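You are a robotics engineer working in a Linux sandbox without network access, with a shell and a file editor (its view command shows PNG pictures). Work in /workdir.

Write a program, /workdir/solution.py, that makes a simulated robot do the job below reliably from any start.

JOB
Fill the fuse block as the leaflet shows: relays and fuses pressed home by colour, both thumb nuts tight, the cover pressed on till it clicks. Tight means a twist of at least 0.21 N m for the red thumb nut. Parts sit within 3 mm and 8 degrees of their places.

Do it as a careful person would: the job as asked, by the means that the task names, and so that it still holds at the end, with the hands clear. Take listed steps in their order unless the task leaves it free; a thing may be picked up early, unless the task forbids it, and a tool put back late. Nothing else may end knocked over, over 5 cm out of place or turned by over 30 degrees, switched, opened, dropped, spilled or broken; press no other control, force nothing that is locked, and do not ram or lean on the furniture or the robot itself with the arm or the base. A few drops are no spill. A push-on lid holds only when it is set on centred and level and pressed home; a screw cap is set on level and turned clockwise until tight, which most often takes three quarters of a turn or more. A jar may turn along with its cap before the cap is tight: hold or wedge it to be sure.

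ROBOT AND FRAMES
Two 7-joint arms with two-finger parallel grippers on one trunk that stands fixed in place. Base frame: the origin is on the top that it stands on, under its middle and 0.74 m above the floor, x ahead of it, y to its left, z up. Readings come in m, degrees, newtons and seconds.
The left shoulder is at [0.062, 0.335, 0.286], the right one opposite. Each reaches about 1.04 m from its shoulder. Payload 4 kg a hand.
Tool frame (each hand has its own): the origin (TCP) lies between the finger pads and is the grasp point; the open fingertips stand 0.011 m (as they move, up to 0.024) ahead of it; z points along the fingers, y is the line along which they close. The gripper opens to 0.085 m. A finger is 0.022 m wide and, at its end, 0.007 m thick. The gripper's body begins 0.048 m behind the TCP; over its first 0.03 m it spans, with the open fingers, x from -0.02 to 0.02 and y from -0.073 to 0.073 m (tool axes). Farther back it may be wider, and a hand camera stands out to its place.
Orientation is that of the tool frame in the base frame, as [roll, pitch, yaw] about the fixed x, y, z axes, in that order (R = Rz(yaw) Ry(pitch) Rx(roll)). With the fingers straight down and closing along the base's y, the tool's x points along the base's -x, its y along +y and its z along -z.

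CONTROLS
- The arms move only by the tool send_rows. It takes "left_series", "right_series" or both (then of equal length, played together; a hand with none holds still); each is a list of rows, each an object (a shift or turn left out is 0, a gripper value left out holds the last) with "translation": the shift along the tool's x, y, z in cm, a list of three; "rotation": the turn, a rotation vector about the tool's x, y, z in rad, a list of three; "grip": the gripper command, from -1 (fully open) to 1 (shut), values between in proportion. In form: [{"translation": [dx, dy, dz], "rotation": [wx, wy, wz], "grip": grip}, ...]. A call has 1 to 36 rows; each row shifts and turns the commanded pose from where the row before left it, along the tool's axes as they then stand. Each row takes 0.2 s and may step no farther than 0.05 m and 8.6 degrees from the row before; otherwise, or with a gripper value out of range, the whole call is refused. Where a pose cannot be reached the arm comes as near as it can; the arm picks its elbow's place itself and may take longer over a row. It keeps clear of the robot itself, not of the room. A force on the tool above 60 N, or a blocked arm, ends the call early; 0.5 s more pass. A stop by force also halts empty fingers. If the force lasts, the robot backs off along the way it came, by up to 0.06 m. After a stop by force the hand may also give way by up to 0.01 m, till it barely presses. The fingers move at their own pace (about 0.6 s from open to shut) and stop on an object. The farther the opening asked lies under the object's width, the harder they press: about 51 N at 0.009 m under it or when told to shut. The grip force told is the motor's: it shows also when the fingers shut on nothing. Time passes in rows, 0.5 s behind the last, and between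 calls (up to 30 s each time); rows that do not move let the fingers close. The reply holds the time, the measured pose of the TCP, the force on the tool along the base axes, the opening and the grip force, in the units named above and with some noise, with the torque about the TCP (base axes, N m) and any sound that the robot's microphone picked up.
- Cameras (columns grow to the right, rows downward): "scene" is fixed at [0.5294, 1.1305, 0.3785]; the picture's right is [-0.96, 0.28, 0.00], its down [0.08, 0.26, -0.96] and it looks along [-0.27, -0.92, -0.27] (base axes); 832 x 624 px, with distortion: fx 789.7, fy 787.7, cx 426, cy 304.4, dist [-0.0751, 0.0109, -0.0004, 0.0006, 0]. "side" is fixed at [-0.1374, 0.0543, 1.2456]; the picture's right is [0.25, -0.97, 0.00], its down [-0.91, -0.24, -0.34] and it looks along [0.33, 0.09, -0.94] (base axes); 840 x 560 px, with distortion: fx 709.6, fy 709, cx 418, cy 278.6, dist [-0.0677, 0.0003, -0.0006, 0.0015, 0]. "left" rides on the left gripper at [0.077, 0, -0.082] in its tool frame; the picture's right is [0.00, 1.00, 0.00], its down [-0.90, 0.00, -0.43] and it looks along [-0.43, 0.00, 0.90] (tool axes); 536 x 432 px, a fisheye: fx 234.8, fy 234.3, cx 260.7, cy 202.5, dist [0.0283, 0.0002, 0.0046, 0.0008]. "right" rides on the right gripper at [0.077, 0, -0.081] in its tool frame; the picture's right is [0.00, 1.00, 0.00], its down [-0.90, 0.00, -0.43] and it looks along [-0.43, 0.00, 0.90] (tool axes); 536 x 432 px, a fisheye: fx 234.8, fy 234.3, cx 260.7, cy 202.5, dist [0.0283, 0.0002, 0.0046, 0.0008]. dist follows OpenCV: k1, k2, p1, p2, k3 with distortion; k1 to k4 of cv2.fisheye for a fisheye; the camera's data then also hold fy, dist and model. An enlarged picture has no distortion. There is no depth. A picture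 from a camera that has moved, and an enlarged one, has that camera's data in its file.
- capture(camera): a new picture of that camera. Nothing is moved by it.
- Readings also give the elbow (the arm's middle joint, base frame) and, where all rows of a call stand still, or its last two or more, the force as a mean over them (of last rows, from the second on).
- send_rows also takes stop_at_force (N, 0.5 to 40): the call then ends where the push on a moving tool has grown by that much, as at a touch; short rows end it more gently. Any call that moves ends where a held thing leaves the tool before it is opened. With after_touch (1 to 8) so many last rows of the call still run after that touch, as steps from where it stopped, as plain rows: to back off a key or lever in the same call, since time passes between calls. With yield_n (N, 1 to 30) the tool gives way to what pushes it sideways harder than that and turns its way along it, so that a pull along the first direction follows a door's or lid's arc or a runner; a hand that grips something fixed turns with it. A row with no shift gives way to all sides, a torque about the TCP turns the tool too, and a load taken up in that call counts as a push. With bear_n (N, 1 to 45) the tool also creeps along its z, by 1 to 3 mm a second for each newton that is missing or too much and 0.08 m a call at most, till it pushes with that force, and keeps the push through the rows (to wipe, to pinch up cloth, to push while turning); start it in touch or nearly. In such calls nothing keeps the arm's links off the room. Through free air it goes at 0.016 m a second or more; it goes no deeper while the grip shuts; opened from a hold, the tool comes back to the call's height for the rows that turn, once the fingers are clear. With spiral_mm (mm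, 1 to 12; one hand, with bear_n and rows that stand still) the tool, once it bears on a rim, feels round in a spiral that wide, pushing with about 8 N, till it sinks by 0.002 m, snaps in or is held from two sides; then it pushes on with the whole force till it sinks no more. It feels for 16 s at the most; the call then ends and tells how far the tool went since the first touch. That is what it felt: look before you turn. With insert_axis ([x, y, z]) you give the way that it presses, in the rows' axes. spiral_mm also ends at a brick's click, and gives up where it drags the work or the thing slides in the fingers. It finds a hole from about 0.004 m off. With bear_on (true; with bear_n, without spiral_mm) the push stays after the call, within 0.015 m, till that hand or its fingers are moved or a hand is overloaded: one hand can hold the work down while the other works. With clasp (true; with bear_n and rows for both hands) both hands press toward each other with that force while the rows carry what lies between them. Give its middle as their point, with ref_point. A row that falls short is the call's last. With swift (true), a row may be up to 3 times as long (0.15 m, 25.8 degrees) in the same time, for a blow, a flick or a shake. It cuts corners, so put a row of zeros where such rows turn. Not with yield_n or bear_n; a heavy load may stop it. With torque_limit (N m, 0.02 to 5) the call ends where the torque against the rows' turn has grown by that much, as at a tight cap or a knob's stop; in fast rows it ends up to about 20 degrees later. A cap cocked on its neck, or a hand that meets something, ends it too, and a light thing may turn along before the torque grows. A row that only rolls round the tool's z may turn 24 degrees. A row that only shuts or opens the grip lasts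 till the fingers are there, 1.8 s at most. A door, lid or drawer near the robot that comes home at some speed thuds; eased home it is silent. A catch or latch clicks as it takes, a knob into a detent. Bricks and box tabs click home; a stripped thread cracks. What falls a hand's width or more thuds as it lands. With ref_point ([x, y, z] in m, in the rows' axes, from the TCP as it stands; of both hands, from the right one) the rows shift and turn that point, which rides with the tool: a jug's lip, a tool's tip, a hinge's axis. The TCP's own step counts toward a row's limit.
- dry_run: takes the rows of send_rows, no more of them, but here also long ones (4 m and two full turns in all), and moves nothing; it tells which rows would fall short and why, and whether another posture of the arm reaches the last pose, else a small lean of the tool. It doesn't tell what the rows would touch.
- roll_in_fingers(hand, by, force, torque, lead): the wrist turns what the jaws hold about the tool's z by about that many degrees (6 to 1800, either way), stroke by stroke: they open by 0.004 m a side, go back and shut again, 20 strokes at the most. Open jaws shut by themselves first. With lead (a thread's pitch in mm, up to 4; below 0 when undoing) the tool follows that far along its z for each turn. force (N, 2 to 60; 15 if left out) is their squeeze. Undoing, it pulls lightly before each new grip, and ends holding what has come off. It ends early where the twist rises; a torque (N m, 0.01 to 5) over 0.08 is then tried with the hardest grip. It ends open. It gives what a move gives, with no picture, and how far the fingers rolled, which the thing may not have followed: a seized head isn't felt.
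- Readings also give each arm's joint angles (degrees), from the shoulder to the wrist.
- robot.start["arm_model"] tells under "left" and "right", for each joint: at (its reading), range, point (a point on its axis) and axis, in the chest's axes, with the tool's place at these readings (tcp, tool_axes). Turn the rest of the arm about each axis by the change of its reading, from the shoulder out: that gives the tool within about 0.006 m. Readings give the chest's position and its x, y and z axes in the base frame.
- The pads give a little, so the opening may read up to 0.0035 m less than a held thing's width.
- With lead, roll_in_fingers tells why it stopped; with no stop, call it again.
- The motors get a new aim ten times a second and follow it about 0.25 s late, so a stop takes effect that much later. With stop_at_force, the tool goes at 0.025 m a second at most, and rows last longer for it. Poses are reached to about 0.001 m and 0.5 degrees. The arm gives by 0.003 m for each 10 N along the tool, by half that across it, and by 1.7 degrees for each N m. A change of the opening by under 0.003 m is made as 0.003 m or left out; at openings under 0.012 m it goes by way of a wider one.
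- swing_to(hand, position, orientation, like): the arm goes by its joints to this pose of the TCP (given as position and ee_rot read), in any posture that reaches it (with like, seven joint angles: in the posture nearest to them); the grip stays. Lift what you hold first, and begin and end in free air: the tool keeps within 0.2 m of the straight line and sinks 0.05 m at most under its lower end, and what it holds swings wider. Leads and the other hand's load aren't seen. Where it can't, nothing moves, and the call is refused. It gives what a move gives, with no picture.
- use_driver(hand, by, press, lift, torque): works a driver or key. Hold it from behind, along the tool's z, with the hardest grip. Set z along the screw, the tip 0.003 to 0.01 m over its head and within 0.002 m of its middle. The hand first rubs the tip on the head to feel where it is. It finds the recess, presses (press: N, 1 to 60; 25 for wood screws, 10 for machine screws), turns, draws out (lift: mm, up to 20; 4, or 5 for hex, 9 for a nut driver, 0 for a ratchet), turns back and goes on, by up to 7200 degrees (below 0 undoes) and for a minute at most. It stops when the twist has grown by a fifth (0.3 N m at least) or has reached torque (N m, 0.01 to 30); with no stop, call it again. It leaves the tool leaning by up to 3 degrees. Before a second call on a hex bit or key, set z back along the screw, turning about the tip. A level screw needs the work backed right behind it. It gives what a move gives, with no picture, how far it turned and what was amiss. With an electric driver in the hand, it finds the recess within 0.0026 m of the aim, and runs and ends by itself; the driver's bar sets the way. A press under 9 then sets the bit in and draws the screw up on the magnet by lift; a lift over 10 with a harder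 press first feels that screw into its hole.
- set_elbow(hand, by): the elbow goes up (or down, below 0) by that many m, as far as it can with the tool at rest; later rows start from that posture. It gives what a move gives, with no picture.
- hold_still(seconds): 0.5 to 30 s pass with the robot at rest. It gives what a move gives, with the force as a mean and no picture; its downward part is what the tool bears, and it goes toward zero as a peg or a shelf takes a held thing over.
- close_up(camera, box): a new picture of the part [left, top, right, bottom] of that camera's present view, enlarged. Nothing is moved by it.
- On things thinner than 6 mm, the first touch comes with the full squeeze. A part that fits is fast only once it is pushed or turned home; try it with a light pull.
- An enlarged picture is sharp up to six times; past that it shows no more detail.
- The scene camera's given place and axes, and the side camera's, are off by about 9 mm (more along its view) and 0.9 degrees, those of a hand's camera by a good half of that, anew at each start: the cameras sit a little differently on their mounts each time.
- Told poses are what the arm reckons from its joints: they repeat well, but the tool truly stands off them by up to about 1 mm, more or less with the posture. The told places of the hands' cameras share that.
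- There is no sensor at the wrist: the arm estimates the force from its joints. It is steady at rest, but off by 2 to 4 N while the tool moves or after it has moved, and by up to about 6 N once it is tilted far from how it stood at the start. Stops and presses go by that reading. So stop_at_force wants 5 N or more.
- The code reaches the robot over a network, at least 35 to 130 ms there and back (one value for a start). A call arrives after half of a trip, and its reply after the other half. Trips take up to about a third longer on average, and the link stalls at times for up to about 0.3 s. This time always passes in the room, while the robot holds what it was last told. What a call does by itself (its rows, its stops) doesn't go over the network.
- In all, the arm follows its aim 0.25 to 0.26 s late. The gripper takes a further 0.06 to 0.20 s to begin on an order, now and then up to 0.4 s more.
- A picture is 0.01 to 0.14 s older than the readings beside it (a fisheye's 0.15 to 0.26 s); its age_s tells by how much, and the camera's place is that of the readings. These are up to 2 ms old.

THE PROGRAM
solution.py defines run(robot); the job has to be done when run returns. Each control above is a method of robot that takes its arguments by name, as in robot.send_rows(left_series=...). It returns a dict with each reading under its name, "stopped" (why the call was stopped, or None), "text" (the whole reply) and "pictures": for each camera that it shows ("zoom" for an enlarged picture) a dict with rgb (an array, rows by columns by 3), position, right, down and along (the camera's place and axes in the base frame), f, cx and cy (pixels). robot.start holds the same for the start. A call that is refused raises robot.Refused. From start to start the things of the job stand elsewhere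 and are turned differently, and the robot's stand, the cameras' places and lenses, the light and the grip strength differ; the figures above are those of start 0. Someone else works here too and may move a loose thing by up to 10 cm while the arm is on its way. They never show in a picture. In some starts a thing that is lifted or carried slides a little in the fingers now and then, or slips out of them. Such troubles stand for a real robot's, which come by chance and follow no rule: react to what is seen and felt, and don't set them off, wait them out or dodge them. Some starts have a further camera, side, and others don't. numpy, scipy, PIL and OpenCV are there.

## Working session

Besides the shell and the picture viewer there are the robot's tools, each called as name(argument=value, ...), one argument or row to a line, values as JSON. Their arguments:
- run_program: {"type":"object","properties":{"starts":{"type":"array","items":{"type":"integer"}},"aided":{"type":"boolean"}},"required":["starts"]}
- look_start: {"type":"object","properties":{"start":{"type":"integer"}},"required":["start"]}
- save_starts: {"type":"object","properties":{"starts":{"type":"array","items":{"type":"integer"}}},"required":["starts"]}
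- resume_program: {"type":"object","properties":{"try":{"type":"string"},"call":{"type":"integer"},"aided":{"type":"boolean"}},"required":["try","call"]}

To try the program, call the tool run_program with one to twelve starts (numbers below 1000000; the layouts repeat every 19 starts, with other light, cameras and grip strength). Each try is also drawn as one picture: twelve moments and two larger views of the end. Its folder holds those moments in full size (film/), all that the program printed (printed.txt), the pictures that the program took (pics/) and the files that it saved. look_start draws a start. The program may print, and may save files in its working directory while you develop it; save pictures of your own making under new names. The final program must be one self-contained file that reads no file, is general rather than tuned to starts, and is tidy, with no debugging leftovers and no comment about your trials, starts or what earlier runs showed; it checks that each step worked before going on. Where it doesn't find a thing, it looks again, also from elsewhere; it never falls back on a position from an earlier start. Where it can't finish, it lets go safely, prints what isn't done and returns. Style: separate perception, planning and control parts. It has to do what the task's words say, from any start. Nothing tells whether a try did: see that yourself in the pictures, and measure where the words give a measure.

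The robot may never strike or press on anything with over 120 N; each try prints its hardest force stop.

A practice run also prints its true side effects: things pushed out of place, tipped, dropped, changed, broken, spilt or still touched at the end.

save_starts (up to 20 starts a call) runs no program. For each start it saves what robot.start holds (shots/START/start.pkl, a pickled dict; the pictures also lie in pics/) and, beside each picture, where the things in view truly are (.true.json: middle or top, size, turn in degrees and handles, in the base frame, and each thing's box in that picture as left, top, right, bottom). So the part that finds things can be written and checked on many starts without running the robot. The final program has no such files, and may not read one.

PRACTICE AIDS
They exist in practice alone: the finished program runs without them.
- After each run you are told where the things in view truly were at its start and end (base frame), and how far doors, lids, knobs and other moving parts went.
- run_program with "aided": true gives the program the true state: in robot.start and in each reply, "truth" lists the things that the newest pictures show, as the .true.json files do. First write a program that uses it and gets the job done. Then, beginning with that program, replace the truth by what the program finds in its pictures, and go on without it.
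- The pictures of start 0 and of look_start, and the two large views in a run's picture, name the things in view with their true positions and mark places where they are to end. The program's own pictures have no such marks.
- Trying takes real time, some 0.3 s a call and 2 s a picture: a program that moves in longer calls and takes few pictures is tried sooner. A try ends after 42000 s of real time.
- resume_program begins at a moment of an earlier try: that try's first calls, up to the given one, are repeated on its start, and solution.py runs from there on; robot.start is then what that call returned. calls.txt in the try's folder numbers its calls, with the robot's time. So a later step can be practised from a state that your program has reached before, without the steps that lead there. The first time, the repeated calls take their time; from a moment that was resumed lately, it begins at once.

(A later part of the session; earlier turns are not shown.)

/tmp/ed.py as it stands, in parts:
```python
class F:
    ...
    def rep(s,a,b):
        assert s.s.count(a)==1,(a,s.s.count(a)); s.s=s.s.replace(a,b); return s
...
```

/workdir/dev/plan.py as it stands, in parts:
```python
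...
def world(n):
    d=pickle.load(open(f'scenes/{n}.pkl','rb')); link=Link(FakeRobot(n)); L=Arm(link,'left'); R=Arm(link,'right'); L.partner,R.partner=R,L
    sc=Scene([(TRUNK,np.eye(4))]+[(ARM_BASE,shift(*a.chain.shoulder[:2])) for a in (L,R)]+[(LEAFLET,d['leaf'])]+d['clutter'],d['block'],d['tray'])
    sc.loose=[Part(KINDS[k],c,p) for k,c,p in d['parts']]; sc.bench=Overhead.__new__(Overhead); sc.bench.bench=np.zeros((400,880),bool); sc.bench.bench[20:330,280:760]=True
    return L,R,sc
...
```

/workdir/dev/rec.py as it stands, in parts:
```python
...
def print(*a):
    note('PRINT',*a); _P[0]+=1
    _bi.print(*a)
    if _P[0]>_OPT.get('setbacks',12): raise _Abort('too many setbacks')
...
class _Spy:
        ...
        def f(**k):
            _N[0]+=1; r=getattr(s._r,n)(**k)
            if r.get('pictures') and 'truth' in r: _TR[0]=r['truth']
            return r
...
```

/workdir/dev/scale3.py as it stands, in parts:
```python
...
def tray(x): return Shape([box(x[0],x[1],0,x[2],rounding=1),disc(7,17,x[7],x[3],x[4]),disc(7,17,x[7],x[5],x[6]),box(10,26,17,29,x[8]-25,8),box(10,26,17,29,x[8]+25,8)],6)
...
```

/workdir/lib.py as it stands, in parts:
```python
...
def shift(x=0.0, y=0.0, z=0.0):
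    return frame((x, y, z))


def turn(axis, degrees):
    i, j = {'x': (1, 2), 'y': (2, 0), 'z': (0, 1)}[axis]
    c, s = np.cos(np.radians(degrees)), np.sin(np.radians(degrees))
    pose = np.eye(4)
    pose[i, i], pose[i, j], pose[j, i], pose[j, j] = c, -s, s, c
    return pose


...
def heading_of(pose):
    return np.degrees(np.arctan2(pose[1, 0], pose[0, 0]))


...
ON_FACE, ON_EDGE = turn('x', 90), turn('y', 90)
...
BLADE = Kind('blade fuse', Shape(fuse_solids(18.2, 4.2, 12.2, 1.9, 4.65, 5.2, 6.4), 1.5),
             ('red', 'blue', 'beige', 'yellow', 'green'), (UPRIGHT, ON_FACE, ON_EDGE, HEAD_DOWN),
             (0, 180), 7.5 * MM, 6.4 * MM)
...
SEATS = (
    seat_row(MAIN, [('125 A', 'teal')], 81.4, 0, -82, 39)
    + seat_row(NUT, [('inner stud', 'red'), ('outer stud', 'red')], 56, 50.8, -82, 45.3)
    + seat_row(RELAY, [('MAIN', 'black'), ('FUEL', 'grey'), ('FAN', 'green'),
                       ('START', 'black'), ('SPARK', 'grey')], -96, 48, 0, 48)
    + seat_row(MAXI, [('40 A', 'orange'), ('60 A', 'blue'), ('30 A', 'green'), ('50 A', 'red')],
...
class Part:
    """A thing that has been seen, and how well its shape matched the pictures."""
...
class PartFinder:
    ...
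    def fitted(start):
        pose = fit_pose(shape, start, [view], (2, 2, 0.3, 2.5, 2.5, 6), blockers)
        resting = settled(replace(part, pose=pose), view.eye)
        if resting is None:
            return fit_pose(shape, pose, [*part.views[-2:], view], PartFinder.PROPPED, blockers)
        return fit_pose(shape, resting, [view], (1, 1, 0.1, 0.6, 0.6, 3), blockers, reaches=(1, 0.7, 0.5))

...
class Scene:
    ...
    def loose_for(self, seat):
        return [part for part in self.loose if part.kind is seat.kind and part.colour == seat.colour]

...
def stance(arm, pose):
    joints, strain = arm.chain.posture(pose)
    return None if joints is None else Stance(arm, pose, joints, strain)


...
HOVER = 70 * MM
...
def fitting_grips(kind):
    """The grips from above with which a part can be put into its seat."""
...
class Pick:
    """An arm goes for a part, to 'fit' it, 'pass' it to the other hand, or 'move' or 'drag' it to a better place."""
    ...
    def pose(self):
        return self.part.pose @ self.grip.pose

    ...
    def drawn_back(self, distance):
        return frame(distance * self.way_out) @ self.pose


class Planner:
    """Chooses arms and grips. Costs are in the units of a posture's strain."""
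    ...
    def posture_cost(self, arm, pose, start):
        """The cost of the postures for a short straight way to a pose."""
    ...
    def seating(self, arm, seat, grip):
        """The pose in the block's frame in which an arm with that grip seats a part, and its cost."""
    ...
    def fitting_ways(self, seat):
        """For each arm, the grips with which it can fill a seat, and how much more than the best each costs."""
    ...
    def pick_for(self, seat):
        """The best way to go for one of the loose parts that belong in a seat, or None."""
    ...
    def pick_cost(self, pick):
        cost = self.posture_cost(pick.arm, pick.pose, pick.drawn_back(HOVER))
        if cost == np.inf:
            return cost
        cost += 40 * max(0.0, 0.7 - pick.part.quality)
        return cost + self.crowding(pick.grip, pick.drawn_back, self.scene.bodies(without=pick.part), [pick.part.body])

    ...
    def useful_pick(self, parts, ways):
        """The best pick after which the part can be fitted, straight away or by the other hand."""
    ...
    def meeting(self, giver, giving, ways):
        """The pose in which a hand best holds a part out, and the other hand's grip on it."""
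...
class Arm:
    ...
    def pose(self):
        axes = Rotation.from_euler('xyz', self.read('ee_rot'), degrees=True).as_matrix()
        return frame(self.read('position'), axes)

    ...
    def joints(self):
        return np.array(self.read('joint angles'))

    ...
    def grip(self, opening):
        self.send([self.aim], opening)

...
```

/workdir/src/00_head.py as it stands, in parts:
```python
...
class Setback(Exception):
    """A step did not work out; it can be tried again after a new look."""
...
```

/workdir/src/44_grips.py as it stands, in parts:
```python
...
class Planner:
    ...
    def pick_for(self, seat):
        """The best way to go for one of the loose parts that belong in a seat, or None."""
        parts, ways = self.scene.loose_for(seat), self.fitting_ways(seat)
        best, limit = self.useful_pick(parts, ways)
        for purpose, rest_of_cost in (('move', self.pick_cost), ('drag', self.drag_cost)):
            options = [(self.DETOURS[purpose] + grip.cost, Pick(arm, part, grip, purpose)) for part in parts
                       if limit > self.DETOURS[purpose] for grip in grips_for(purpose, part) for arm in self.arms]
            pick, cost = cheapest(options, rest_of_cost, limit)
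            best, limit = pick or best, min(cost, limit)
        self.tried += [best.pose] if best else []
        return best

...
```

```bash
cd /workdir && cat src/20_things.py src/22_hand.py; cat dv.py; cat lg; cat build.py
```

```text
# ======================================================================================
# The shapes of the things
# ======================================================================================

class Solid:
    """A convex outline in the x-y plane, drawn out along z and then placed. Sizes in mm.

    Its role is 'body' (in the thing's colour), 'metal' or 'mark' (only seen, no bulk).
    """

    def __init__(self, outline, low, high, role='body', rounding=0.0, place=np.eye(4)):
        self.role, self.rounding = role, rounding * MM
        self.round = len(outline) > 8
        self.rings = [carry(place, np.c_[outline, np.full(len(outline), z)] * MM)
                      for z in (low, high)]
        self.axis = place[:3, 2]
        self.sides = unit(np.cross(np.roll(self.rings[0], -1, 0) - self.rings[0], self.axis))
        normals = np.vstack([self.sides, -self.axis, self.axis])
        anchors = np.vstack([self.rings[0], self.rings[0][0], self.rings[1][0]])
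        self.planes = np.c_[normals, -(normals * anchors).sum(1)]

    def edges(self):
        """Each edge's ends, the normals of its two faces and whether it shows as a crease."""
        bottom, top = self.rings
        for i, side in enumerate(self.sides):
            following = (i + 1) % len(self.sides)
            if self.role == 'mark':
                yield top[i], top[following], self.axis, self.axis, True
                continue
            yield top[i], top[following], side, self.axis, True
            yield bottom[i], bottom[following], side, -self.axis, True
            yield bottom[i], top[i], side, self.sides[i - 1], not self.round


def box(width, depth, low, high, x=0.0, y=0.0, **more):
    corners = np.array([[-1, -1], [1, -1], [1, 1], [-1, 1]])
    return Solid(corners * [width / 2, depth / 2] + [x, y], low, high, **more)


def disc(diameter, low, high, x=0.0, y=0.0, **more):
    angles = np.arange(24) * np.pi / 12
    return Solid(np.c_[np.cos(angles), np.sin(angles)] * diameter / 2 + [x, y], low, high, **more)


def pin(width, length, x=0.0, y=0.0, heading=0):
    half, end = width / 2, width / 2 - 0.75
    outline = [(-half, 0.2), (-half, 1.4 - length), (-end, -length),
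               (end, -length), (half, 1.4 - length), (half, 0.2)]
    place = shift(x * MM, y * MM) @ turn('z', heading) @ turn('x', 90)
    return Solid(outline, -0.35, 0.35, 'metal', place=place)


class Shape:
    """Some solids, with points along their edges that pictures can be matched against."""

    def __init__(self, solids, spacing=2.0):
        self.solids = solids
        bulk = [solid for solid in solids if solid.role != 'mark']
        count = max(len(solid.planes) for solid in bulk)
        self.planes = np.array([np.resize(solid.planes, (count, 4)) for solid in bulk])
        self.is_body = np.array([solid.role == 'body' for solid in bulk])
        self.corners = np.vstack([ring for solid in bulk for ring in solid.rings])
        body = np.vstack([ring for solid in bulk if solid.role == 'body' for ring in solid.rings])
        self.body_corners, self.low, self.high = body, body.min(0), body.max(0)
        self.middle = (self.low + self.high) / 2
        self.radius = np.linalg.norm(self.corners - self.middle, axis=1).max()
        samples = []
        for solid in solids:
            owner = bulk.index(solid) if solid in bulk else -1
            for start, end, first, second, creased in solid.edges():
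                length = np.linalg.norm(end - start)
                count = int(np.ceil(length / (spacing * MM)))
                inset = solid.rounding * (first + second) / (1 + first @ second)
                samples += [(start + (end - start) * (i + 0.5) / count, inset, (end - start) / length,
                             first, second, solid.rounding, length / count, creased, owner)
                            for i in range(count)]
        (points, insets, self.tangents, self.firsts, self.seconds, self.roundings, self.lengths,
         self.creased, self.owners) = map(np.array, zip(*samples))
        self.cores = points - insets    # the centres of the edges' roundings
        self.skeleton = np.vstack([self.corners, points[self.owners >= 0]])
        self.bounds = self.corners.min(0), self.corners.max(0)

    def distances(self, points):
        """At least how far the points (in the shape's frame) are from it; inside is negative."""
        return (self.planes[..., :3] @ points.T + self.planes[..., 3:]).max(1).min(0)

    def crossings(self, points, eye, grown=0.0):
        """Where the line from each point (0) to the eye (1) enters and leaves each solid."""
        at_point = points @ self.planes[..., :3].transpose(0, 2, 1) + self.planes[:, None, :, 3] - grown
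        change = (self.planes[..., :3] @ eye + self.planes[..., 3] - grown)[:, None] - at_point
        share = -at_point / np.where(np.abs(change) < 1e-12, 1e-12, change)
        return (np.where(change <= -1e-12, share, -np.inf).max(2),
                np.where(change > -1e-12, share, np.inf).min(2))


@dataclass(frozen=True, eq=False)
class Kind:
    """A sort of part. Its frame lies in the middle of its body's underside, z up when fitted."""
    name: str
    shape: Shape
    colours: tuple
    rests: tuple        # the ways in which it can lie on a level top
    twins: tuple        # turns about z after which it fits just as well
    hold_depth: float   # how far below its top the fingertips go to fit it
    engage: float       # how far above its seat it first meets the block

    @property
    def size(self):
        return self.shape.high - self.shape.low

    def attitudes(self):
        """Its rests at all headings that look different, each standing on the level z = 0."""
        found = {}
        for rest, heading in itertools.product(self.rests, range(0, 360, 15)):
            pose = turn('z', heading) @ rest
            corners = carry(pose, self.shape.body_corners if rest is UPRIGHT else self.shape.corners)
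            pose = frame([*-carry(pose, self.shape.middle)[:2], -corners[:, 2].min()]) @ pose
            looks = frozenset(map(tuple, np.round(carry(pose, self.shape.corners) / MM, 1) + 0.0))
            found.setdefault(looks, pose)
        return list(found.values())


def fuse_solids(width, depth, height, head, pitch, pin_width, pin_length):
    return [box(width, depth, 0, height - head + 0.5, rounding=0.3),
            box(width + 0.95, depth + 0.9, height - head, height, rounding=0.3),
            pin(pin_width, pin_length, -pitch), pin(pin_width, pin_length, pitch)]


UPRIGHT, HEAD_DOWN = np.eye(4), turn('x', 180)
ON_FACE, ON_EDGE = turn('x', 90), turn('y', 90)
RELAY_PINS = ((0, 8, 0), (-8.4, 0, 90), (8.4, 0, 90), (0, -8.4, 90))
RELAY_STRIPE = (21.7, 3.8, 9.7)     # length, width and distance from the middle

RELAY = Kind('relay', Shape([box(28, 28, 0, 25, rounding=1.2),
                             box(*RELAY_STRIPE[:2], 24, 25.1, y=RELAY_STRIPE[2], role='mark'),
                             *(pin(6.3, 11, *place) for place in RELAY_PINS)]),
             ('black', 'grey', 'green'),
             (UPRIGHT, HEAD_DOWN, *(ON_FACE @ turn('z', roll) for roll in (0, 90, 180, 270))),
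             (0,), 15 * MM, 11 * MM)
MAXI = Kind('maxi fuse', Shape(fuse_solids(28.3, 8.0, 21.6, 2.5, 8.2, 8.0, 12.6)),
            ('orange', 'blue', 'green', 'red'), (UPRIGHT, ON_FACE, ON_EDGE, HEAD_DOWN),
            (0, 180), 12 * MM, 12.6 * MM)
BLADE = Kind('blade fuse', Shape(fuse_solids(18.2, 4.2, 12.2, 1.9, 4.65, 5.2, 6.4), 1.5),
             ('red', 'blue', 'beige', 'yellow', 'green'), (UPRIGHT, ON_FACE, ON_EDGE, HEAD_DOWN),
             (0, 180), 7.5 * MM, 6.4 * MM)
MAIN = Kind('main fuse', Shape([box(28.8, 16.6, 0, 11.2, rounding=0.8),
                                box(68, 16.1, 5.2, 6.2, role='metal'),
                                *(disc(8.5, 5, 6.3, x, role='mark') for x in (-25.4, 25.4))]),
            ('teal',), (UPRIGHT, ON_FACE, HEAD_DOWN), (0, 180), 9 * MM, 18 * MM)
NUT = Kind('thumb nut', Shape([disc(27.8, 8, 18, rounding=0.6), disc(16, 0, 8.5),
                               disc(8.5, 17, 18.1, role='mark'),
                               disc(9.5, -1, 0.1, role='mark', place=HEAD_DOWN)]),
           ('red',), (UPRIGHT, HEAD_DOWN, ON_FACE, turn('x', 125)),
           tuple(range(0, 360, 30)), 9 * MM, 17 * MM)
COVER = Kind('cover', Shape([box(71, 13, 54, 76.5, rounding=1.5),
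                             box(265, 150, 0, 54.8, role='metal')], 5),
             ('black',), (UPRIGHT,), (0, 180), 17 * MM, 8 * MM)
LOOSE_KINDS = (MAIN, NUT, RELAY, MAXI, BLADE)


@dataclass(frozen=True, eq=False)
class Seat:
    """A place on the block: what belongs there, and its pose in the block's frame."""
    label: str
    kind: Kind
    colour: str
    pose: np.ndarray

    def __str__(self):
        return f'{self.colour} {self.kind.name} ({self.label})'


def seat_row(kind, fillings, first, pitch, y, z):
    return [Seat(label, kind, colour, shift((first + i * pitch) * MM, y * MM, z * MM))
            for i, (label, colour) in enumerate(fillings)]


# The block's frame lies on the bench under the middle relay socket, with x along the rows
# and y towards the connector. The seats are in the order of the leaflet's steps.
SEATS = (
    seat_row(MAIN, [('125 A', 'teal')], 81.4, 0, -82, 39)
    + seat_row(NUT, [('inner stud', 'red'), ('outer stud', 'red')], 56, 50.8, -82, 45.3)
    + seat_row(RELAY, [('MAIN', 'black'), ('FUEL', 'grey'), ('FAN', 'green'),
                       ('START', 'black'), ('SPARK', 'grey')], -96, 48, 0, 48)
    + seat_row(MAXI, [('40 A', 'orange'), ('60 A', 'blue'), ('30 A', 'green'), ('50 A', 'red')],
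               -103, 39, -59, 49.5)
    + seat_row(BLADE, [('10 A', 'red'), ('15 A', 'blue'), ('5 A', 'beige'), ('20 A', 'yellow'),
                       ('15 A', 'blue'), ('30 A', 'green')], -109, 26, -96, 43.5)
    + seat_row(COVER, [('top', 'black')], 0, 0, -45.5, 26.2))

# For each kind of socket: its size and where its slots are, in mm.
SOCKETS = {RELAY: ((32.8, 32.8), [place[:2] for place in RELAY_PINS]),
           MAXI: ((33.2, 14.9), [(-8.2, 0), (8.2, 0)]),
           BLADE: ((22.6, 12.3), [(-4.65, 0), (4.65, 0)])}
SLOTS = np.vstack([carry(seat.pose, np.c_[SOCKETS[seat.kind][1], [-0.77] * len(SOCKETS[seat.kind][1])] * MM)
                   for seat in SEATS if seat.kind in SOCKETS])


def block_solids():
    solids = [box(252.5, 140, 22, 34, y=-45.5), box(267, 151.2, 0, 22.5, y=-45.5),
              box(68, 24, 2, 20.5, y=42), box(22, 24, 0, 7, -101, 40.5), box(22, 24, 0, 7, 101, 40.5)]
    for seat in SEATS:
        x, y, z = seat.pose[:3, 3] / MM
        if seat.kind in SOCKETS:
            solids.append(box(*SOCKETS[seat.kind][0], 33, z, x, y))
        elif seat.kind is NUT:
            solids += [disc(18, 33, 44.3, x, y), disc(7.7, 43, 61, x, y)]
    return solids


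BLOCK = Shape(block_solids(), 6)
STUDS = Shape([solid for solid in BLOCK.solids if solid.round])
TRAY_TOP = 18 * MM
TRAY_PLACES = [(kind, shift(*np.array([first + i * pitch, y, z]) * MM))
               for kind, count, first, pitch, y, z in ((RELAY, 5, -96, 48, 58, 18), (MAXI, 4, -100, 42, 0, 18),
                                                       (BLADE, 6, -104, 29, -56, 18), (MAIN, 1, 84, 0, 8, 23))
               for i in range(count)]
TRAY = Shape([box(256.5, 168.5, 0, 18, rounding=1), disc(7, 17, 25, 74, -31), disc(7, 17, 25, 106, -61),
              box(10, 26, 17, 29, 59, 8), box(10, 26, 17, 29, 109, 8)], 6)


# The leaflet stands like a tent behind its front edge, which runs along x.
LEAFLET = Shape([Solid([(0, 0), (260, 0), (170, 245)], -220, 220,
                       place=frame(axes=np.array([[0, 0, 1], [1, 0, 0], [0, 1, 0]])))], 10)
TRUNK = Shape([disc(104, 0, 45), box(72, 72, 40, 90), box(200, 56, 86, 107, -25),
               disc(46, 0, 800, place=shift(z=0.1) @ turn('y', -12))], 8)
ARM_BASE = Shape([disc(106, 0, 345)], 10)


@dataclass(eq=False)
class Part:
    """A thing that has been seen, and how well its shape matched the pictures."""
    kind: Kind
    colour: str
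    pose: np.ndarray
    quality: float = 0.0
    views: list = field(default_factory=list)   # the newest ones that show it at this pose

    @property
    def middle(self):
        return carry(self.pose, self.kind.shape.middle)

    @property
    def body(self):
        return self.kind.shape, self.pose

    def __str__(self):
        return f'{self.colour} {self.kind.name}'
def tip_reach(opening):
    """How far the fingertips stand ahead of the tool's origin."""
    return np.sqrt(0.0571 ** 2 - (opening / 2 - 0.0049) ** 2) - 0.0325


def hand_shape(opening):
    return hand_shape_in_steps(round(opening / (0.5 * MM)))


@functools.cache
def hand_shape_in_steps(half_millimetres):
    """The gripper, its camera and the wrist in the tool's frame."""
    gap = half_millimetres / 4
    tip = tip_reach(2 * gap * MM) / MM
    solids = [box(40, 80, -95, -48), disc(84, -170, -80), disc(92, -300, -170),
              box(42, 46, -118, -76, 79), box(50, 92, -178, -132, 62), box(24, 50, -128, -78, -48)]
    for side in (turn('z', 0), turn('z', 180)):
        sideways = side @ frame(axes=np.array([[0, 0, 1], [1, 0, 0], [0, 1, 0]]))
        knuckle = [(gap, tip - 40), (12, -62), (45, -75), (min(gap + 55, 73), tip - 88), (gap + 28, tip - 40)]
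        solids += [box(22, 7, tip - 37.5, tip, y=gap + 3.5, place=side),
                   box(15, 7, tip - 42, tip - 6, y=gap + 10, place=side),
                   Solid(knuckle, -19.5, 19.5, place=sideways)]
    return Shape(solids, 4)
import pickle,glob,json,numpy as np,cv2
from lib import *
np.set_printoptions(precision=2,suppress=True,linewidth=170)
def load(run,mounts=None):
    d=pickle.load(open(sorted(glob.glob(f'runs/{run}/rec.pkl'))[-1],'rb')); out=[]
    mounts=mounts or d.get('mounts') or {}
    for r in d['views']:
        v=View(dict(r['meta'],rgb=cv2.imdecode(r['png'],1)),r['tool'],mounts.get(r['side'],NOMINAL_MOUNT),r['opening']); v.tag=r['tag']; v.side=r['side']; v.load=r.get('load'); v.t=r.get('t'); out.append(v)
        if 'partner' in r: v.hands.append((hand_shape(r['partner'][0]),r['partner'][1]))
    for side in('left','right'):
        W=[v for v in out if v.side==side and v.tag=='wide']
        g=d.get('gains',{}).get(side, white_balance(W) if W else np.ones(3))
        for v in out:
            if v.side==side: v.gains=g
    return out,d
def sheet(ims,cols,out,size=None,labels=None):
    ims=[np.clip(np.nan_to_num(i),0,255).astype(np.uint8) for i in ims]; ims=[np.dstack([i]*3) if i.ndim==2 else i for i in ims]
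    if size: ims=[cv2.resize(i,None,fx=size/max(i.shape),fy=size/max(i.shape),interpolation=cv2.INTER_AREA) for i in ims]
    h=max(i.shape[0] for i in ims); w=max(i.shape[1] for i in ims); M=np.zeros((-(-len(ims)//cols)*h,cols*w,3),np.uint8)
    for k,i in enumerate(ims):
        y,x=k//cols*h,k%cols*w; M[y:y+i.shape[0],x:x+i.shape[1]]=i
        cv2.putText(M,str(labels[k] if labels else k),(x+3,y+13),0,0.42,(255,255,0),1,cv2.LINE_AA)
    cv2.imwrite(out,M[...,::-1])
def truth(start):
    th={}
    for f in sorted(glob.glob(f'shots/{start%19}/pics/*.true.json')):
        for t in json.load(open(f))['things']: th[(t['name'],tuple(t['centre']))]=t
    return list(th.values())
def draw(v,bodies,im=None,blockers=(),col=(255,0,255),up=1):
    im=(cv2.resize(v.rgb,None,fx=up,fy=up,interpolation=cv2.INTER_CUBIC) if im is None else im).copy()
    for shape,pose in bodies:
        o=Outline(shape,pose,v,blockers)
        for u,n,r in zip((o.pixels+0.5)*up-0.5,o.normals,o.body_rim):
            t=np.array([-n[1],n[0]])*1.5
            cv2.line(im,tuple(((u-t)*16).astype(int)),tuple(((u+t)*16).astype(int)),col if r else (0,255,255),1,cv2.LINE_AA,4)
    return im
X14=np.load('/workdir/cal14.npy'); M14=NOMINAL_MOUNT@twist(X14[:6]/1000); B14=shift(X14[6]/1000,X14[7]/1000)@turn('z',X14[8])
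def old7(): 
    out=[]
    for n,z,(p,R),w in pickle.load(open('runs/007_start14/views.pkl','rb')):
        v=View(z,frame(p,R),M14,w if np.isscalar(w) else 0.085); v.tag=n; out.append(v)
    return out
KINDS={k.name:k for k in LOOSE_KINDS+(COVER,)}
def mkpart(t): return Part(KINDS[t[0]],t[1],t[2],t[3])
def showrun(run,ids,out='/tmp/v.png',cols=4,size=380,overlay=True):
    d=pickle.load(open(sorted(glob.glob(f'runs/{run}*/rec.pkl'))[-1],'rb')); ims=[]; lab=[]
    for i in ids:
        r=d['views'][i]; v=mkview(d,i)
        st=(d['views'][i+1]['state'] if overlay=='after' and i+1<len(d['views']) else r['state'])
        bodies=[mkpart(p).body for p in st['loose']+list(st['fitted'].values())]
        for side,(p,w) in st['loads'].items():
            q=mkpart(p); bodies.append((q.kind.shape,(r['tool'] if side==r['side'] else r['partner'][1])@q.pose))
        im=cv2.resize(v.rgb,None,fx=size/536,fy=size/536,interpolation=cv2.INTER_AREA)
        ims.append(draw(v,bodies,im=im,up=size/536) if overlay else im); lab.append(f"{i} {r['side'][0]} {r['tag'][-30:]}")
    sheet(ims,cols,out,labels=lab); return d
def mkview(d,i):
    r=d['views'][i]; v=View(dict(r['meta'],rgb=cv2.imdecode(r['png'],1)),r['tool'],d['mounts'][r['side']],r['opening'],d['gains'][r['side']])
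    v.hands.append((hand_shape(r['partner'][0]),r['partner'][1])); return v
def mkscene(d,i):
    st=d['views'][i]['state']; fx=[]
    for k,(b,p) in enumerate(st['fixtures']):
        fx.append(([TRUNK,ARM_BASE,ARM_BASE,LEAFLET][k] if b is None else Shape([box(*(b[1]-b[0])[:2]/MM,b[0][2]/MM,b[1][2]/MM)],10),p))
    return Scene(fx,st['block'],st['tray'],[mkpart(p) for p in st['loose']],{SEATS[k]:mkpart(p) for k,p in st['fitted'].items()})
def pads(opening,th=6.5,dg=0.0):
    gap=opening/2/MM+dg; tip=tip_reach(opening)/MM; out=[]
    arc=[(7+4*np.sin(a),tip-4+4*np.cos(a)) for a in np.radians([90,60,30,0])]
    outline=[(11,tip-37.5)]+arc+[(-x,z) for x,z in arc[::-1]]+[(-11,tip-37.5)]
    for side in (turn('z',0),turn('z',180)):
        out.append(Solid(outline,-gap-th,-gap,place=side@turn('x',90)))
    return Shape(out,1.0)
#!/bin/bash
# condensed log: ./lg 015 [width] [grep -v pattern]
cat runs/$1*/log.txt | grep -v -E "${3:-snapshot}" | cut -c1-${2:-200}
import sys,glob,re
parts=[open(f).read().strip('\n') for f in sorted(glob.glob('/workdir/src/*.py'))]
lib='\n\n\n'.join(parts)+'\n'
clean=re.sub(r'(?m)^ *note\(.*\n','',lib)
open('/workdir/lib.py','w').write(lib+'\n\ndef note(*a): pass\n')
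open('/workdir/final.py','w').write(clean)
files=[a for a in sys.argv[1:] if a.endswith('.py')]; opts=[a for a in sys.argv[1:] if '=' in a]
text=clean
if files: text=lib+'\n\n_OPT=dict('+', '.join(opts)+')\n'+''.join('\n\n'+open(f).read() for f in files)
open('/workdir/solution.py','w').write(text)
compile(text,'solution.py','exec')
print(len(clean.split('\n')),'lines')
```

```bash
cd /workdir && sed -i 's/Part(KINDS\[k\],c,p) for/Part(KINDS[k],c,p,1.0) for/' dev/plan.py && time ./py dev/plan.py 9 -c; ./py - <<E
from dev.plan import *
L,R,sc=world(9)
for p in sc.loose:
    if p.kind is BLADE: print(p,p.middle,p.pose[2,:3],heading_of(p.pose))
print(sc.tray[:3,3],heading_of(sc.tray))
E
./lg 027_start66 160 | sed -n 205,236p
```

```text
9 ma:Lf/20 th:Rf th:Lp(c16)m1 re:Lpm0 re:Lpm0 re:Lpm0 re:Lpm0 re:Lpm0 ma:Rf ma:Lpm0 ma:Rf/10 ma:Rf bl:Lm(cinf)[ 0.13 -0.08] bl:Rf/40 bl:Rf/20 bl:Lf/40(c20) bl:Rm(cinf)[0.2  0.08] bl:Rf co:Lf/30 47s
yellow blade fuse [ 0.13 -0.02  0.02] [ 0.   -0.01  1.  ] -84.96025943253471
green blade fuse [ 0.13 -0.05  0.02] [-0. -0.  1.] -85.16614831208923
red blade fuse [ 0.13 -0.08  0.02] [ 0. -0.  1.] -84.95061451788476
blue blade fuse [ 0.13 -0.11  0.02] [0. 0. 1.] -85.09982273410222
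beige blade fuse [ 0.14 -0.14  0.02] [ 0. -0.  1.] -85.04093444125968
blue blade fuse [0.2  0.08 0.  ] [0. 1. 0.] 23.191300226526018
[ 0.19 -0.09 -0.  ] -85.08098442620161
#699 t1699 v140 PRINT red blade fuse (10 A): the part does not come to lie where it can be gripped
#699 t1699 v140 pick_for == red blade fuse (10 A): left move at [0.33  0.01  0.003] q0.96 up -0.00 lean 0 gripcost 3.4 
#711 t1724 v142 shut left w 19.2 for 19.2
#712 t1726 v142 resting_place [0.33  0.01  0.003] 
#718 t1734 v143 pick_for == red blade fuse (10 A): right move at [0.33  0.01  0.003] q0.96 up 0.00 lean 0 gripcost 3.4 
#730 t1754 v145 shut right w 19.2 for 19.2
#731 t1757 v145 resting_place [0.33  0.01  0.003] 
#737 t1764 v146 pick_for == red blade fuse (10 A): right move at [0.33  0.01  0.003] q0.94 up 0.01 lean 0 gripcost 4.2 
#746 t1774 v148 shut right w 18.5 for 18.2
#747 t1776 v148 resting_place [0.33  0.01  0.003] 
#753 t1783 v149 pick_for == red blade fuse (10 A): right move at [0.33  0.01  0.003] q0.93 up 0.01 lean 0 gripcost 1.1 
#762 t1793 v151 shut right w 19.2 for 19.2
#763 t1795 v151 resting_place [0.33  0.01  0.003] 
#769 t1804 v152 PRINT red blade fuse (10 A): the part does not come to lie where it can be gripped
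#769 t1804 v152 pick_for == red blade fuse (10 A): right move at [0.329 0.01  0.003] q0.94 up 0.01 lean 0 gripcost 1.1 
#777 t1812 v154 shut right w 19.2 for 19.2
#778 t1814 v154 resting_place [0.33  0.01  0.003] 
#784 t1822 v155 pick_for == red blade fuse (10 A): left move at [0.33  0.011 0.003] q0.95 up 0.01 lean 0 gripcost 1.1 
#796 t1843 v157 shut left w 19.2 for 19.2
#797 t1845 v157 resting_place [0.33  0.01  0.003] 
#803 t1854 v158 pick_for == red blade fuse (10 A): left move at [0.33  0.009 0.003] q0.95 up -0.00 lean 0 gripcost 1.1 
#812 t1864 v160 shut left w 19.2 for 19.2
#813 t1866 v160 resting_place [0.33  0.01  0.003] 
#819 t1875 v161 pick_for == red blade fuse (10 A): right move at [0.33  0.01  0.003] q0.94 up 0.00 lean 0 gripcost 3.4 
#831 t1897 v163 shut right w 19.2 for 19.2
#832 t1899 v163 resting_place [0.33  0.01  0.003] 
#838 t1908 v164 PRINT red blade fuse (10 A): the part does not come to lie where it can be gripped
#838 t1908 v164 pick_for == red blade fuse (10 A): right move at [0.33  0.01  0.003] q0.95 up 0.01 lean 15 gripcost 5.7 
#847 t1919 v166 shut right w 19.2 for 19.2
#848 t1921 v166 resting_place [0.33  0.01  0.003] 
#854 t1929 v167 pick_for == red blade fuse (10 A): left move at [0.329 0.01  0.003] q0.94 up 0.02 lean 15 gripcost 6.2 
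#866 t1951 v169 shut left w 19.2 for 19.2
real	0m47.705s
user	0m47.618s
sys	0m0.058s
```

```bash
cd /workdir && ./py - <<E
from dev.plan import *
L,R,sc=world(9); P=Planner([L,R],sc)
for s in SEATS[:12]:
    sc.fitted[s]=Part(s.kind,s.colour,sc.block@s.pose); sc.loose.remove(sc.loose_for(s)[0])
for seat in SEATS[12:15]:
  print(seat)
  for arm in (L,R):
    for g in fitting_grips(BLADE):
        pose,c=P.seating(arm,seat,g)
        if c<np.inf:
            T=sc.block@pose@g.pose
            part=sc.loose_for(seat)[0]; pk=Pick(arm,part,g,'fit')
            print(arm.side,'z',T[:3,2],'x',T[:3,0],'gc %.1f c %.1f'%(g.cost,c),stance(arm,T).joints.round(), 'pick: post %.1f all %.1f'%(P.posture_cost(arm,pk.pose,pk.drawn_back(HOVER)),P.pick_cost(pk)))
  sc.fitted[seat]=Part(seat.kind,seat.colour,sc.block@seat.pose)
E
```

```text
red blade fuse (10 A)
left z [-0.   -0.77 -0.64] x [-0.   -0.64  0.77] gc 17.9 c 5.7 [-84.  47. -20. 136.  -7.  45. 162.] pick: post inf all inf
left z [-0.   -0.77 -0.64] x [-0.   -0.64  0.77] gc 19.6 c 5.8 [-84.  47. -20. 136.  -7.  46. 162.] pick: post inf all inf
left z [-0.   -0.77 -0.64] x [-0.   -0.64  0.77] gc 17.9 c 5.7 [-84.  47. -20. 136.  -7.  45. 162.] pick: post inf all inf
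left z [-0.   -0.77 -0.64] x [-0.   -0.64  0.77] gc 19.6 c 5.8 [-84.  47. -20. 136.  -7.  46. 162.] pick: post inf all inf
blue blade fuse (15 A)
left z [-0.   -0.77 -0.64] x [ 0.    0.64 -0.77] gc 17.9 c 8.6 [-68.  45.   0. 141. -24.  45.   3.] pick: post inf all inf
left z [-0.   -0.77 -0.64] x [ 0.    0.64 -0.77] gc 19.6 c 9.3 [-68.  45.   0. 141. -24.  45.   3.] pick: post inf all inf
left z [ 0.    0.77 -0.64] x [0.   0.64 0.77] gc 19.6 c 7.7 [ 54.  47. -20. 138.  33.  54. 162.] pick: post inf all inf
left z [-0.   -0.77 -0.64] x [ 0.    0.64 -0.77] gc 17.9 c 8.6 [-68.  45.   0. 141. -24.  45.   3.] pick: post inf all inf
left z [-0.   -0.77 -0.64] x [ 0.    0.64 -0.77] gc 19.6 c 9.3 [-68.  45.   0. 141. -24.  45.   3.] pick: post inf all inf
left z [ 0.    0.77 -0.64] x [0.   0.64 0.77] gc 19.6 c 7.7 [ 54.  47. -20. 138.  33.  54. 162.] pick: post inf all inf
right z [ 0.    0.64 -0.77] x [-0.   -0.77 -0.64] gc 14.5 c 7.7 [ 52.  53. -40. 104. 123.  20.  85.] pick: post inf all inf
right z [ 0.    0.64 -0.77] x [-0.   -0.77 -0.64] gc 16.2 c 7.7 [ 52.  53. -40. 104. 122.  19.  85.] pick: post inf all inf
right z [ 0.    0.64 -0.77] x [0.   0.77 0.64] gc 14.5 c 6.2 [ 52.  53. -40. 104. 123.  20. -95.] pick: post 7.3 all 7.3
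right z [ 0.    0.64 -0.77] x [0.   0.77 0.64] gc 16.2 c 6.2 [ 52.  53. -40. 104. 122.  19. -95.] pick: post 7.4 all 7.4
right z [ 0.    0.64 -0.77] x [-0.   -0.77 -0.64] gc 14.5 c 7.7 [ 52.  53. -40. 104. 123.  20.  85.] pick: post 4.7 all 4.7
right z [ 0.    0.64 -0.77] x [-0.   -0.77 -0.64] gc 16.2 c 7.7 [ 52.  53. -40. 104. 122.  19.  85.] pick: post 4.7 all 4.7
right z [ 0.    0.64 -0.77] x [0.   0.77 0.64] gc 14.5 c 6.2 [ 52.  53. -40. 104. 123.  20. -95.] pick: post inf all inf
right z [ 0.    0.64 -0.77] x [0.   0.77 0.64] gc 16.2 c 6.2 [ 52.  53. -40. 104. 122.  19. -95.] pick: post inf all inf
beige blade fuse (5 A)
left z [ 0.    0.64 -0.77] x [-0.   -0.77 -0.64] gc 14.5 c 9.7 [ 67.  36.   0. 141.  22.  43.   2.] pick: post 10.4 all inf
left z [ 0.    0.64 -0.77] x [-0.   -0.77 -0.64] gc 16.2 c 9.8 [ 67.  36.   0. 141.  22.  43.   2.] pick: post 10.3 all inf
left z [ 0.    0.64 -0.77] x [0.   0.77 0.64] gc 14.5 c 10.3 [ 39.  44. -39. 140.  41.  56. 152.] pick: post 12.8 all 12.8
left z [ 0.    0.64 -0.77] x [0.   0.77 0.64] gc 16.2 c 10.4 [ 39.  44. -39. 140.  41.  56. 152.] pick: post 12.6 all 12.6
left z [ 0.    0.64 -0.77] x [-0.   -0.77 -0.64] gc 14.5 c 9.7 [ 67.  36.   0. 141.  22.  43.   2.] pick: post 11.4 all inf
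left z [ 0.    0.64 -0.77] x [-0.   -0.77 -0.64] gc 16.2 c 9.8 [ 67.  36.   0. 141.  22.  43.   2.] pick: post 11.2 all inf
left z [ 0.    0.64 -0.77] x [0.   0.77 0.64] gc 14.5 c 10.3 [ 39.  44. -39. 140.  41.  56. 152.] pick: post 18.5 all inf
left z [ 0.    0.64 -0.77] x [0.   0.77 0.64] gc 16.2 c 10.4 [ 39.  44. -39. 140.  41.  56. 152.] pick: post 18.5 all inf
right z [ 0.    0.64 -0.77] x [-0.   -0.77 -0.64] gc 14.5 c 7.7 [ 50.  51. -40. 109. 131.  21.  76.] pick: post inf all inf
right z [ 0.    0.64 -0.77] x [-0.   -0.77 -0.64] gc 16.2 c 7.7 [ 50.  51. -40. 109. 130.  20.  76.] pick: post inf all inf
right z [ 0.    0.5  -0.87] x [-0.   -0.87 -0.5 ] gc 11.0 c 7.2 [ 53.  50. -40.  99.  75.  22. 129.] pick: post inf all inf
right z [ 0.    0.5  -0.87] x [-0.   -0.87 -0.5 ] gc 12.6 c 7.1 [ 53.  50. -40.  99.  75.  22. 129.] pick: post inf all inf
right z [ 0.    0.34 -0.94] x [-0.   -0.94 -0.34] gc 7.5 c 7.4 [ 56.  52. -40.  88.  49.  35. 154.] pick: post inf all inf
right z [ 0.    0.34 -0.94] x [-0.   -0.94 -0.34] gc 8.7 c 7.5 [ 57.  52. -40.  88.  49.  36. 154.] pick: post inf all inf
right z [ 0.    0.34 -0.94] x [0.   0.94 0.34] gc 7.5 c 4.3 [ 67.  47. -20.  89.  23.  28.  -7.] pick: post 8.2 all 8.2
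right z [ 0.    0.34 -0.94] x [0.   0.94 0.34] gc 8.7 c 4.4 [ 67.  47. -20.  88.  22.  28.  -6.] pick: post 8.2 all 8.2
right z [ 0.    0.5  -0.87] x [0.   0.87 0.5 ] gc 11.0 c 5.2 [ 53.  50. -40.  99.  75.  22. -51.] pick: post 8.1 all 8.1
right z [ 0.    0.5  -0.87] x [0.   0.87 0.5 ] gc 12.6 c 5.1 [ 53.  50. -40.  99.  75.  22. -51.] pick: post 8.1 all 8.1
right z [ 0.    0.64 -0.77] x [0.   0.77 0.64] gc 14.5 c 6.2 [  50.   52.  -40.  109.  131.   21. -104.] pick: post 7.4 all 7.4
right z [ 0.    0.64 -0.77] x [0.   0.77 0.64] gc 16.2 c 6.2 [  50.   51.  -40.  109.  130.   20. -104.] pick: post 7.4 all 7.4
right z [ 0.    0.64 -0.77] x [-0.   -0.77 -0.64] gc 14.5 c 7.7 [ 50.  51. -40. 109. 131.  21.  76.] pick: post 4.5 all inf
right z [ 0.    0.64 -0.77] x [-0.   -0.77 -0.64] gc 16.2 c 7.7 [ 50.  51. -40. 109. 130.  20.  76.] pick: post 4.5 all inf
right z [ 0.    0.5  -0.87] x [-0.   -0.87 -0.5 ] gc 11.0 c 7.2 [ 53.  50. -40.  99.  75.  22. 129.] pick: post 4.1 all 4.1
right z [ 0.    0.5  -0.87] x [-0.   -0.87 -0.5 ] gc 12.6 c 7.1 [ 53.  50. -40.  99.  75.  22. 129.] pick: post 4.1 all 4.1
right z [ 0.    0.34 -0.94] x [-0.   -0.94 -0.34] gc 7.5 c 7.4 [ 56.  52. -40.  88.  49.  35. 154.] pick: post 3.8 all 3.8
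right z [ 0.    0.34 -0.94] x [-0.   -0.94 -0.34] gc 8.7 c 7.5 [ 57.  52. -40.  88.  49.  36. 154.] pick: post 3.8 all 3.8
right z [ 0.    0.34 -0.94] x [0.   0.94 0.34] gc 7.5 c 4.3 [ 67.  47. -20.  89.  23.  28.  -7.] pick: post inf all inf
right z [ 0.    0.34 -0.94] x [0.   0.94 0.34] gc 8.7 c 4.4 [ 67.  47. -20.  88.  22.  28.  -6.] pick: post inf all inf
right z [ 0.    0.5  -0.87] x [0.   0.87 0.5 ] gc 11.0 c 5.2 [ 53.  50. -40.  99.  75.  22. -51.] pick: post inf all inf
right z [ 0.    0.5  -0.87] x [0.   0.87 0.5 ] gc 12.6 c 5.1 [ 53.  50. -40.  99.  75.  22. -51.] pick: post inf all inf
right z [ 0.    0.64 -0.77] x [0.   0.77 0.64] gc 14.5 c 6.2 [  50.   52.  -40.  109.  131.   21. -104.] pick: post inf all inf
right z [ 0.    0.64 -0.77] x [0.   0.77 0.64] gc 16.2 c 6.2 [  50.   51.  -40.  109.  130.   20. -104.] pick: post inf all inf
```

```bash
cd /workdir && ./py - <<E
from dev.plan import *
L,R,sc=world(9); P=Planner([L,R],sc)
for s in SEATS[:12]:
    sc.fitted[s]=Part(s.kind,s.colour,sc.block@s.pose); sc.loose.remove(sc.loose_for(s)[0])
seat=SEATS[12]; part=sc.loose_for(seat)[0]
for h in (0,60,130,200,290):
    part.pose=shift(0.33,0.01,0.0025)@turn('z',h)@ON_FACE
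    t=time.time(); p=P.pick_for(seat); ways=P.fitting_ways(seat)
    print(h,p.arm.side,p.purpose,p.pose[:3,2],'%.1f'%p.grip.cost,P.useful_pick([part],ways)[1],'%.0fs'%(time.time()-t))
    if p.purpose=='pass':
        m,g=P.meeting(p.arm,p.grip,ways[p.arm.partner]); print('  meet',m[:3,3],g.cost,p.grip.pose[:3,2],g.pose[:3,2])
E
```

```text
0 right pass [ 0.  0. -1.] 4.2 15.113963477988476 1s
  meet [0.34 0.   0.13] 17.869815256738388 [ 0. -1. -0.] [-0.77  0.   -0.64]
60 right pass [-0.  0. -1.] 4.2 15.77703697507225 1s
  meet [0.34 0.   0.13] 17.869815256738388 [ 0. -1. -0.] [-0.77  0.   -0.64]
130 right pass [-0. -0. -1.] 4.2 18.044061026401977 1s
  meet [0.34 0.   0.13] 17.869815256738388 [ 0. -1. -0.] [-0.77  0.   -0.64]
200 right pass [-0. -0. -1.] 4.2 15.349080766916787 1s
  meet [0.34 0.   0.13] 17.869815256738388 [ 0. -1. -0.] [-0.77  0.   -0.64]
290 right pass [-0.  0. -1.] 4.2 16.3456837162786 1s
  meet [0.34 0.   0.13] 17.869815256738388 [ 0. -1. -0.] [-0.77  0.   -0.64]
```

```bash
cd /workdir && cat src/00_head.py && cat ed.py && ./py - <<E
from ed import F
with F('44_grips.py') as f:
    f.rep("""        parts, ways = self.scene.loose_for(seat), self.fitting_ways(seat)
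        best, limit""","""        parts, ways = self.scene.loose_for(seat), self.fitting_ways(seat)
        if not any(ways.values()):
            raise Setback('neither hand can get at the seat')
        best, limit""")
E
```

```text
"""Fill the fuse block as its leaflet shows, with two arms and their hand cameras.

The parts of the program, in order: frames, the shapes of the things, perception,
planning, control and the job. Lengths are in metres (in millimetres where they are
multiplied by MM), angles in degrees and poses are 4 x 4 matrices in the base frame.
"""
import contextlib
import functools
import itertools
import re
from collections import Counter
from dataclasses import dataclass, field, replace

import cv2
import numpy as np
from scipy.optimize import least_squares
from scipy.spatial import cKDTree
from scipy.spatial.transform import Rotation

MM = 1e-3
UP = np.array([0.0, 0.0, 1.0])


class Setback(Exception):
    """A step did not work out; it can be tried again after a new look."""


class Refusal(Setback):
    """The robot would not do a call, and nothing has moved."""
class F:
    def __init__(s,p): s.p='/workdir/src/'+p if '/' not in p else p; s.s=open(s.p).read()
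    def rep(s,a,b):
        assert s.s.count(a)==1,(a,s.s.count(a)); s.s=s.s.replace(a,b); return s
    def cut(s,a,b,new):
        i=s.s.index(a); j=s.s.index(b,i) if b else len(s.s); s.s=s.s[:i]+new+s.s[j:]; return s
    def __enter__(s): return s
    def __exit__(s,t,*a):
        if t is None: open(s.p,'w').write(s.s)
```

```bash
cd /workdir && ./py - <<E
from ed import F
with F('00_head.py') as f:
    f.rep("import re\n","import re\nimport warnings\n")
    f.rep("MM = 1e-3\n","warnings.filterwarnings('ignore', 'Gimbal lock')    # either set of angles gives the same pose\n\nMM = 1e-3\n")
E
python build.py dev/rec.py "resume=('027_start66',629)" setbacks=8 tmax=2800
```

```text
2514 lines
```

resume_program(
  try="027_start66",
  call=629,
  aided=true,
)

```text
start 66: the program ran to its end; ended at 2451 s after 472 calls; force stops 0; side effects: none; picture: runs/028_start66/film.png
truly, at the start (base frame, m): main fuse middle [0.202, -0.174, 0.028], turned -85.0 degrees; black plug-in relay middle [0.464, -0.072, 0.014], turned 99.0 degrees; grey plug-in relay middle [0.359, 0.023, 0.014], turned -167.0 degrees; green plug-in relay middle [0.375, -0.137, 0.014], turned 111.0 degrees; black plug-in relay middle [0.289, -0.268, 0.014], turned -137.0 degrees; grey plug-in relay middle [0.292, -0.055, 0.014], turned -158.0 degrees; orange maxi fuse middle [0.186, -0.075, 0.023], turned -85.0 degrees; blue maxi fuse middle [0.332, 0.09, 0.004], turned -21.0 degrees; green maxi fuse middle [0.189, -0.117, 0.023], turned -85.0 degrees; red maxi fuse middle [0.182, -0.034, 0.023], turned -85.0 degrees; red blade fuse middle [0.13, -0.079, 0.021], turned -85.0 degrees; blue blade fuse middle [0.199, 0.086, 0.002], turned 24.0 degrees; beige blade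 fuse middle [0.135, -0.137, 0.021], turned -85.0 degrees; yellow blade fuse middle [0.125, -0.022, 0.021], turned -85.0 degrees; blue blade fuse middle [0.132, -0.108, 0.021], turned -85.0 degrees; green blade fuse middle [0.127, -0.05, 0.021], turned -85.0 degrees
truly, at the end (base frame, m): 
red blade fuse (10 A): the red blade fuse is no longer where it was
red blade fuse (10 A): the left arm cannot seat the red blade fuse as it is held
red blade fuse (10 A): the left arm was stopped: stopped (left hand): the arm was blocked (forearm on something outside); the commanded pose is now the measured one
red blade fuse (10 A): the left arm was stopped: stopped (left hand): the arm was blocked; the commanded pose is now the measured one
blue blade fuse (15 A): the right arm finds no free way
blue blade fuse (15 A): the right arm finds no free way
blue blade fuse (15 A): the hands find no way to meet
blue blade fuse (15 A): the right arm finds no free way
blue blade fuse (15 A): the blue blade fuse is no longer where it was
ABORT too many setbacks
```

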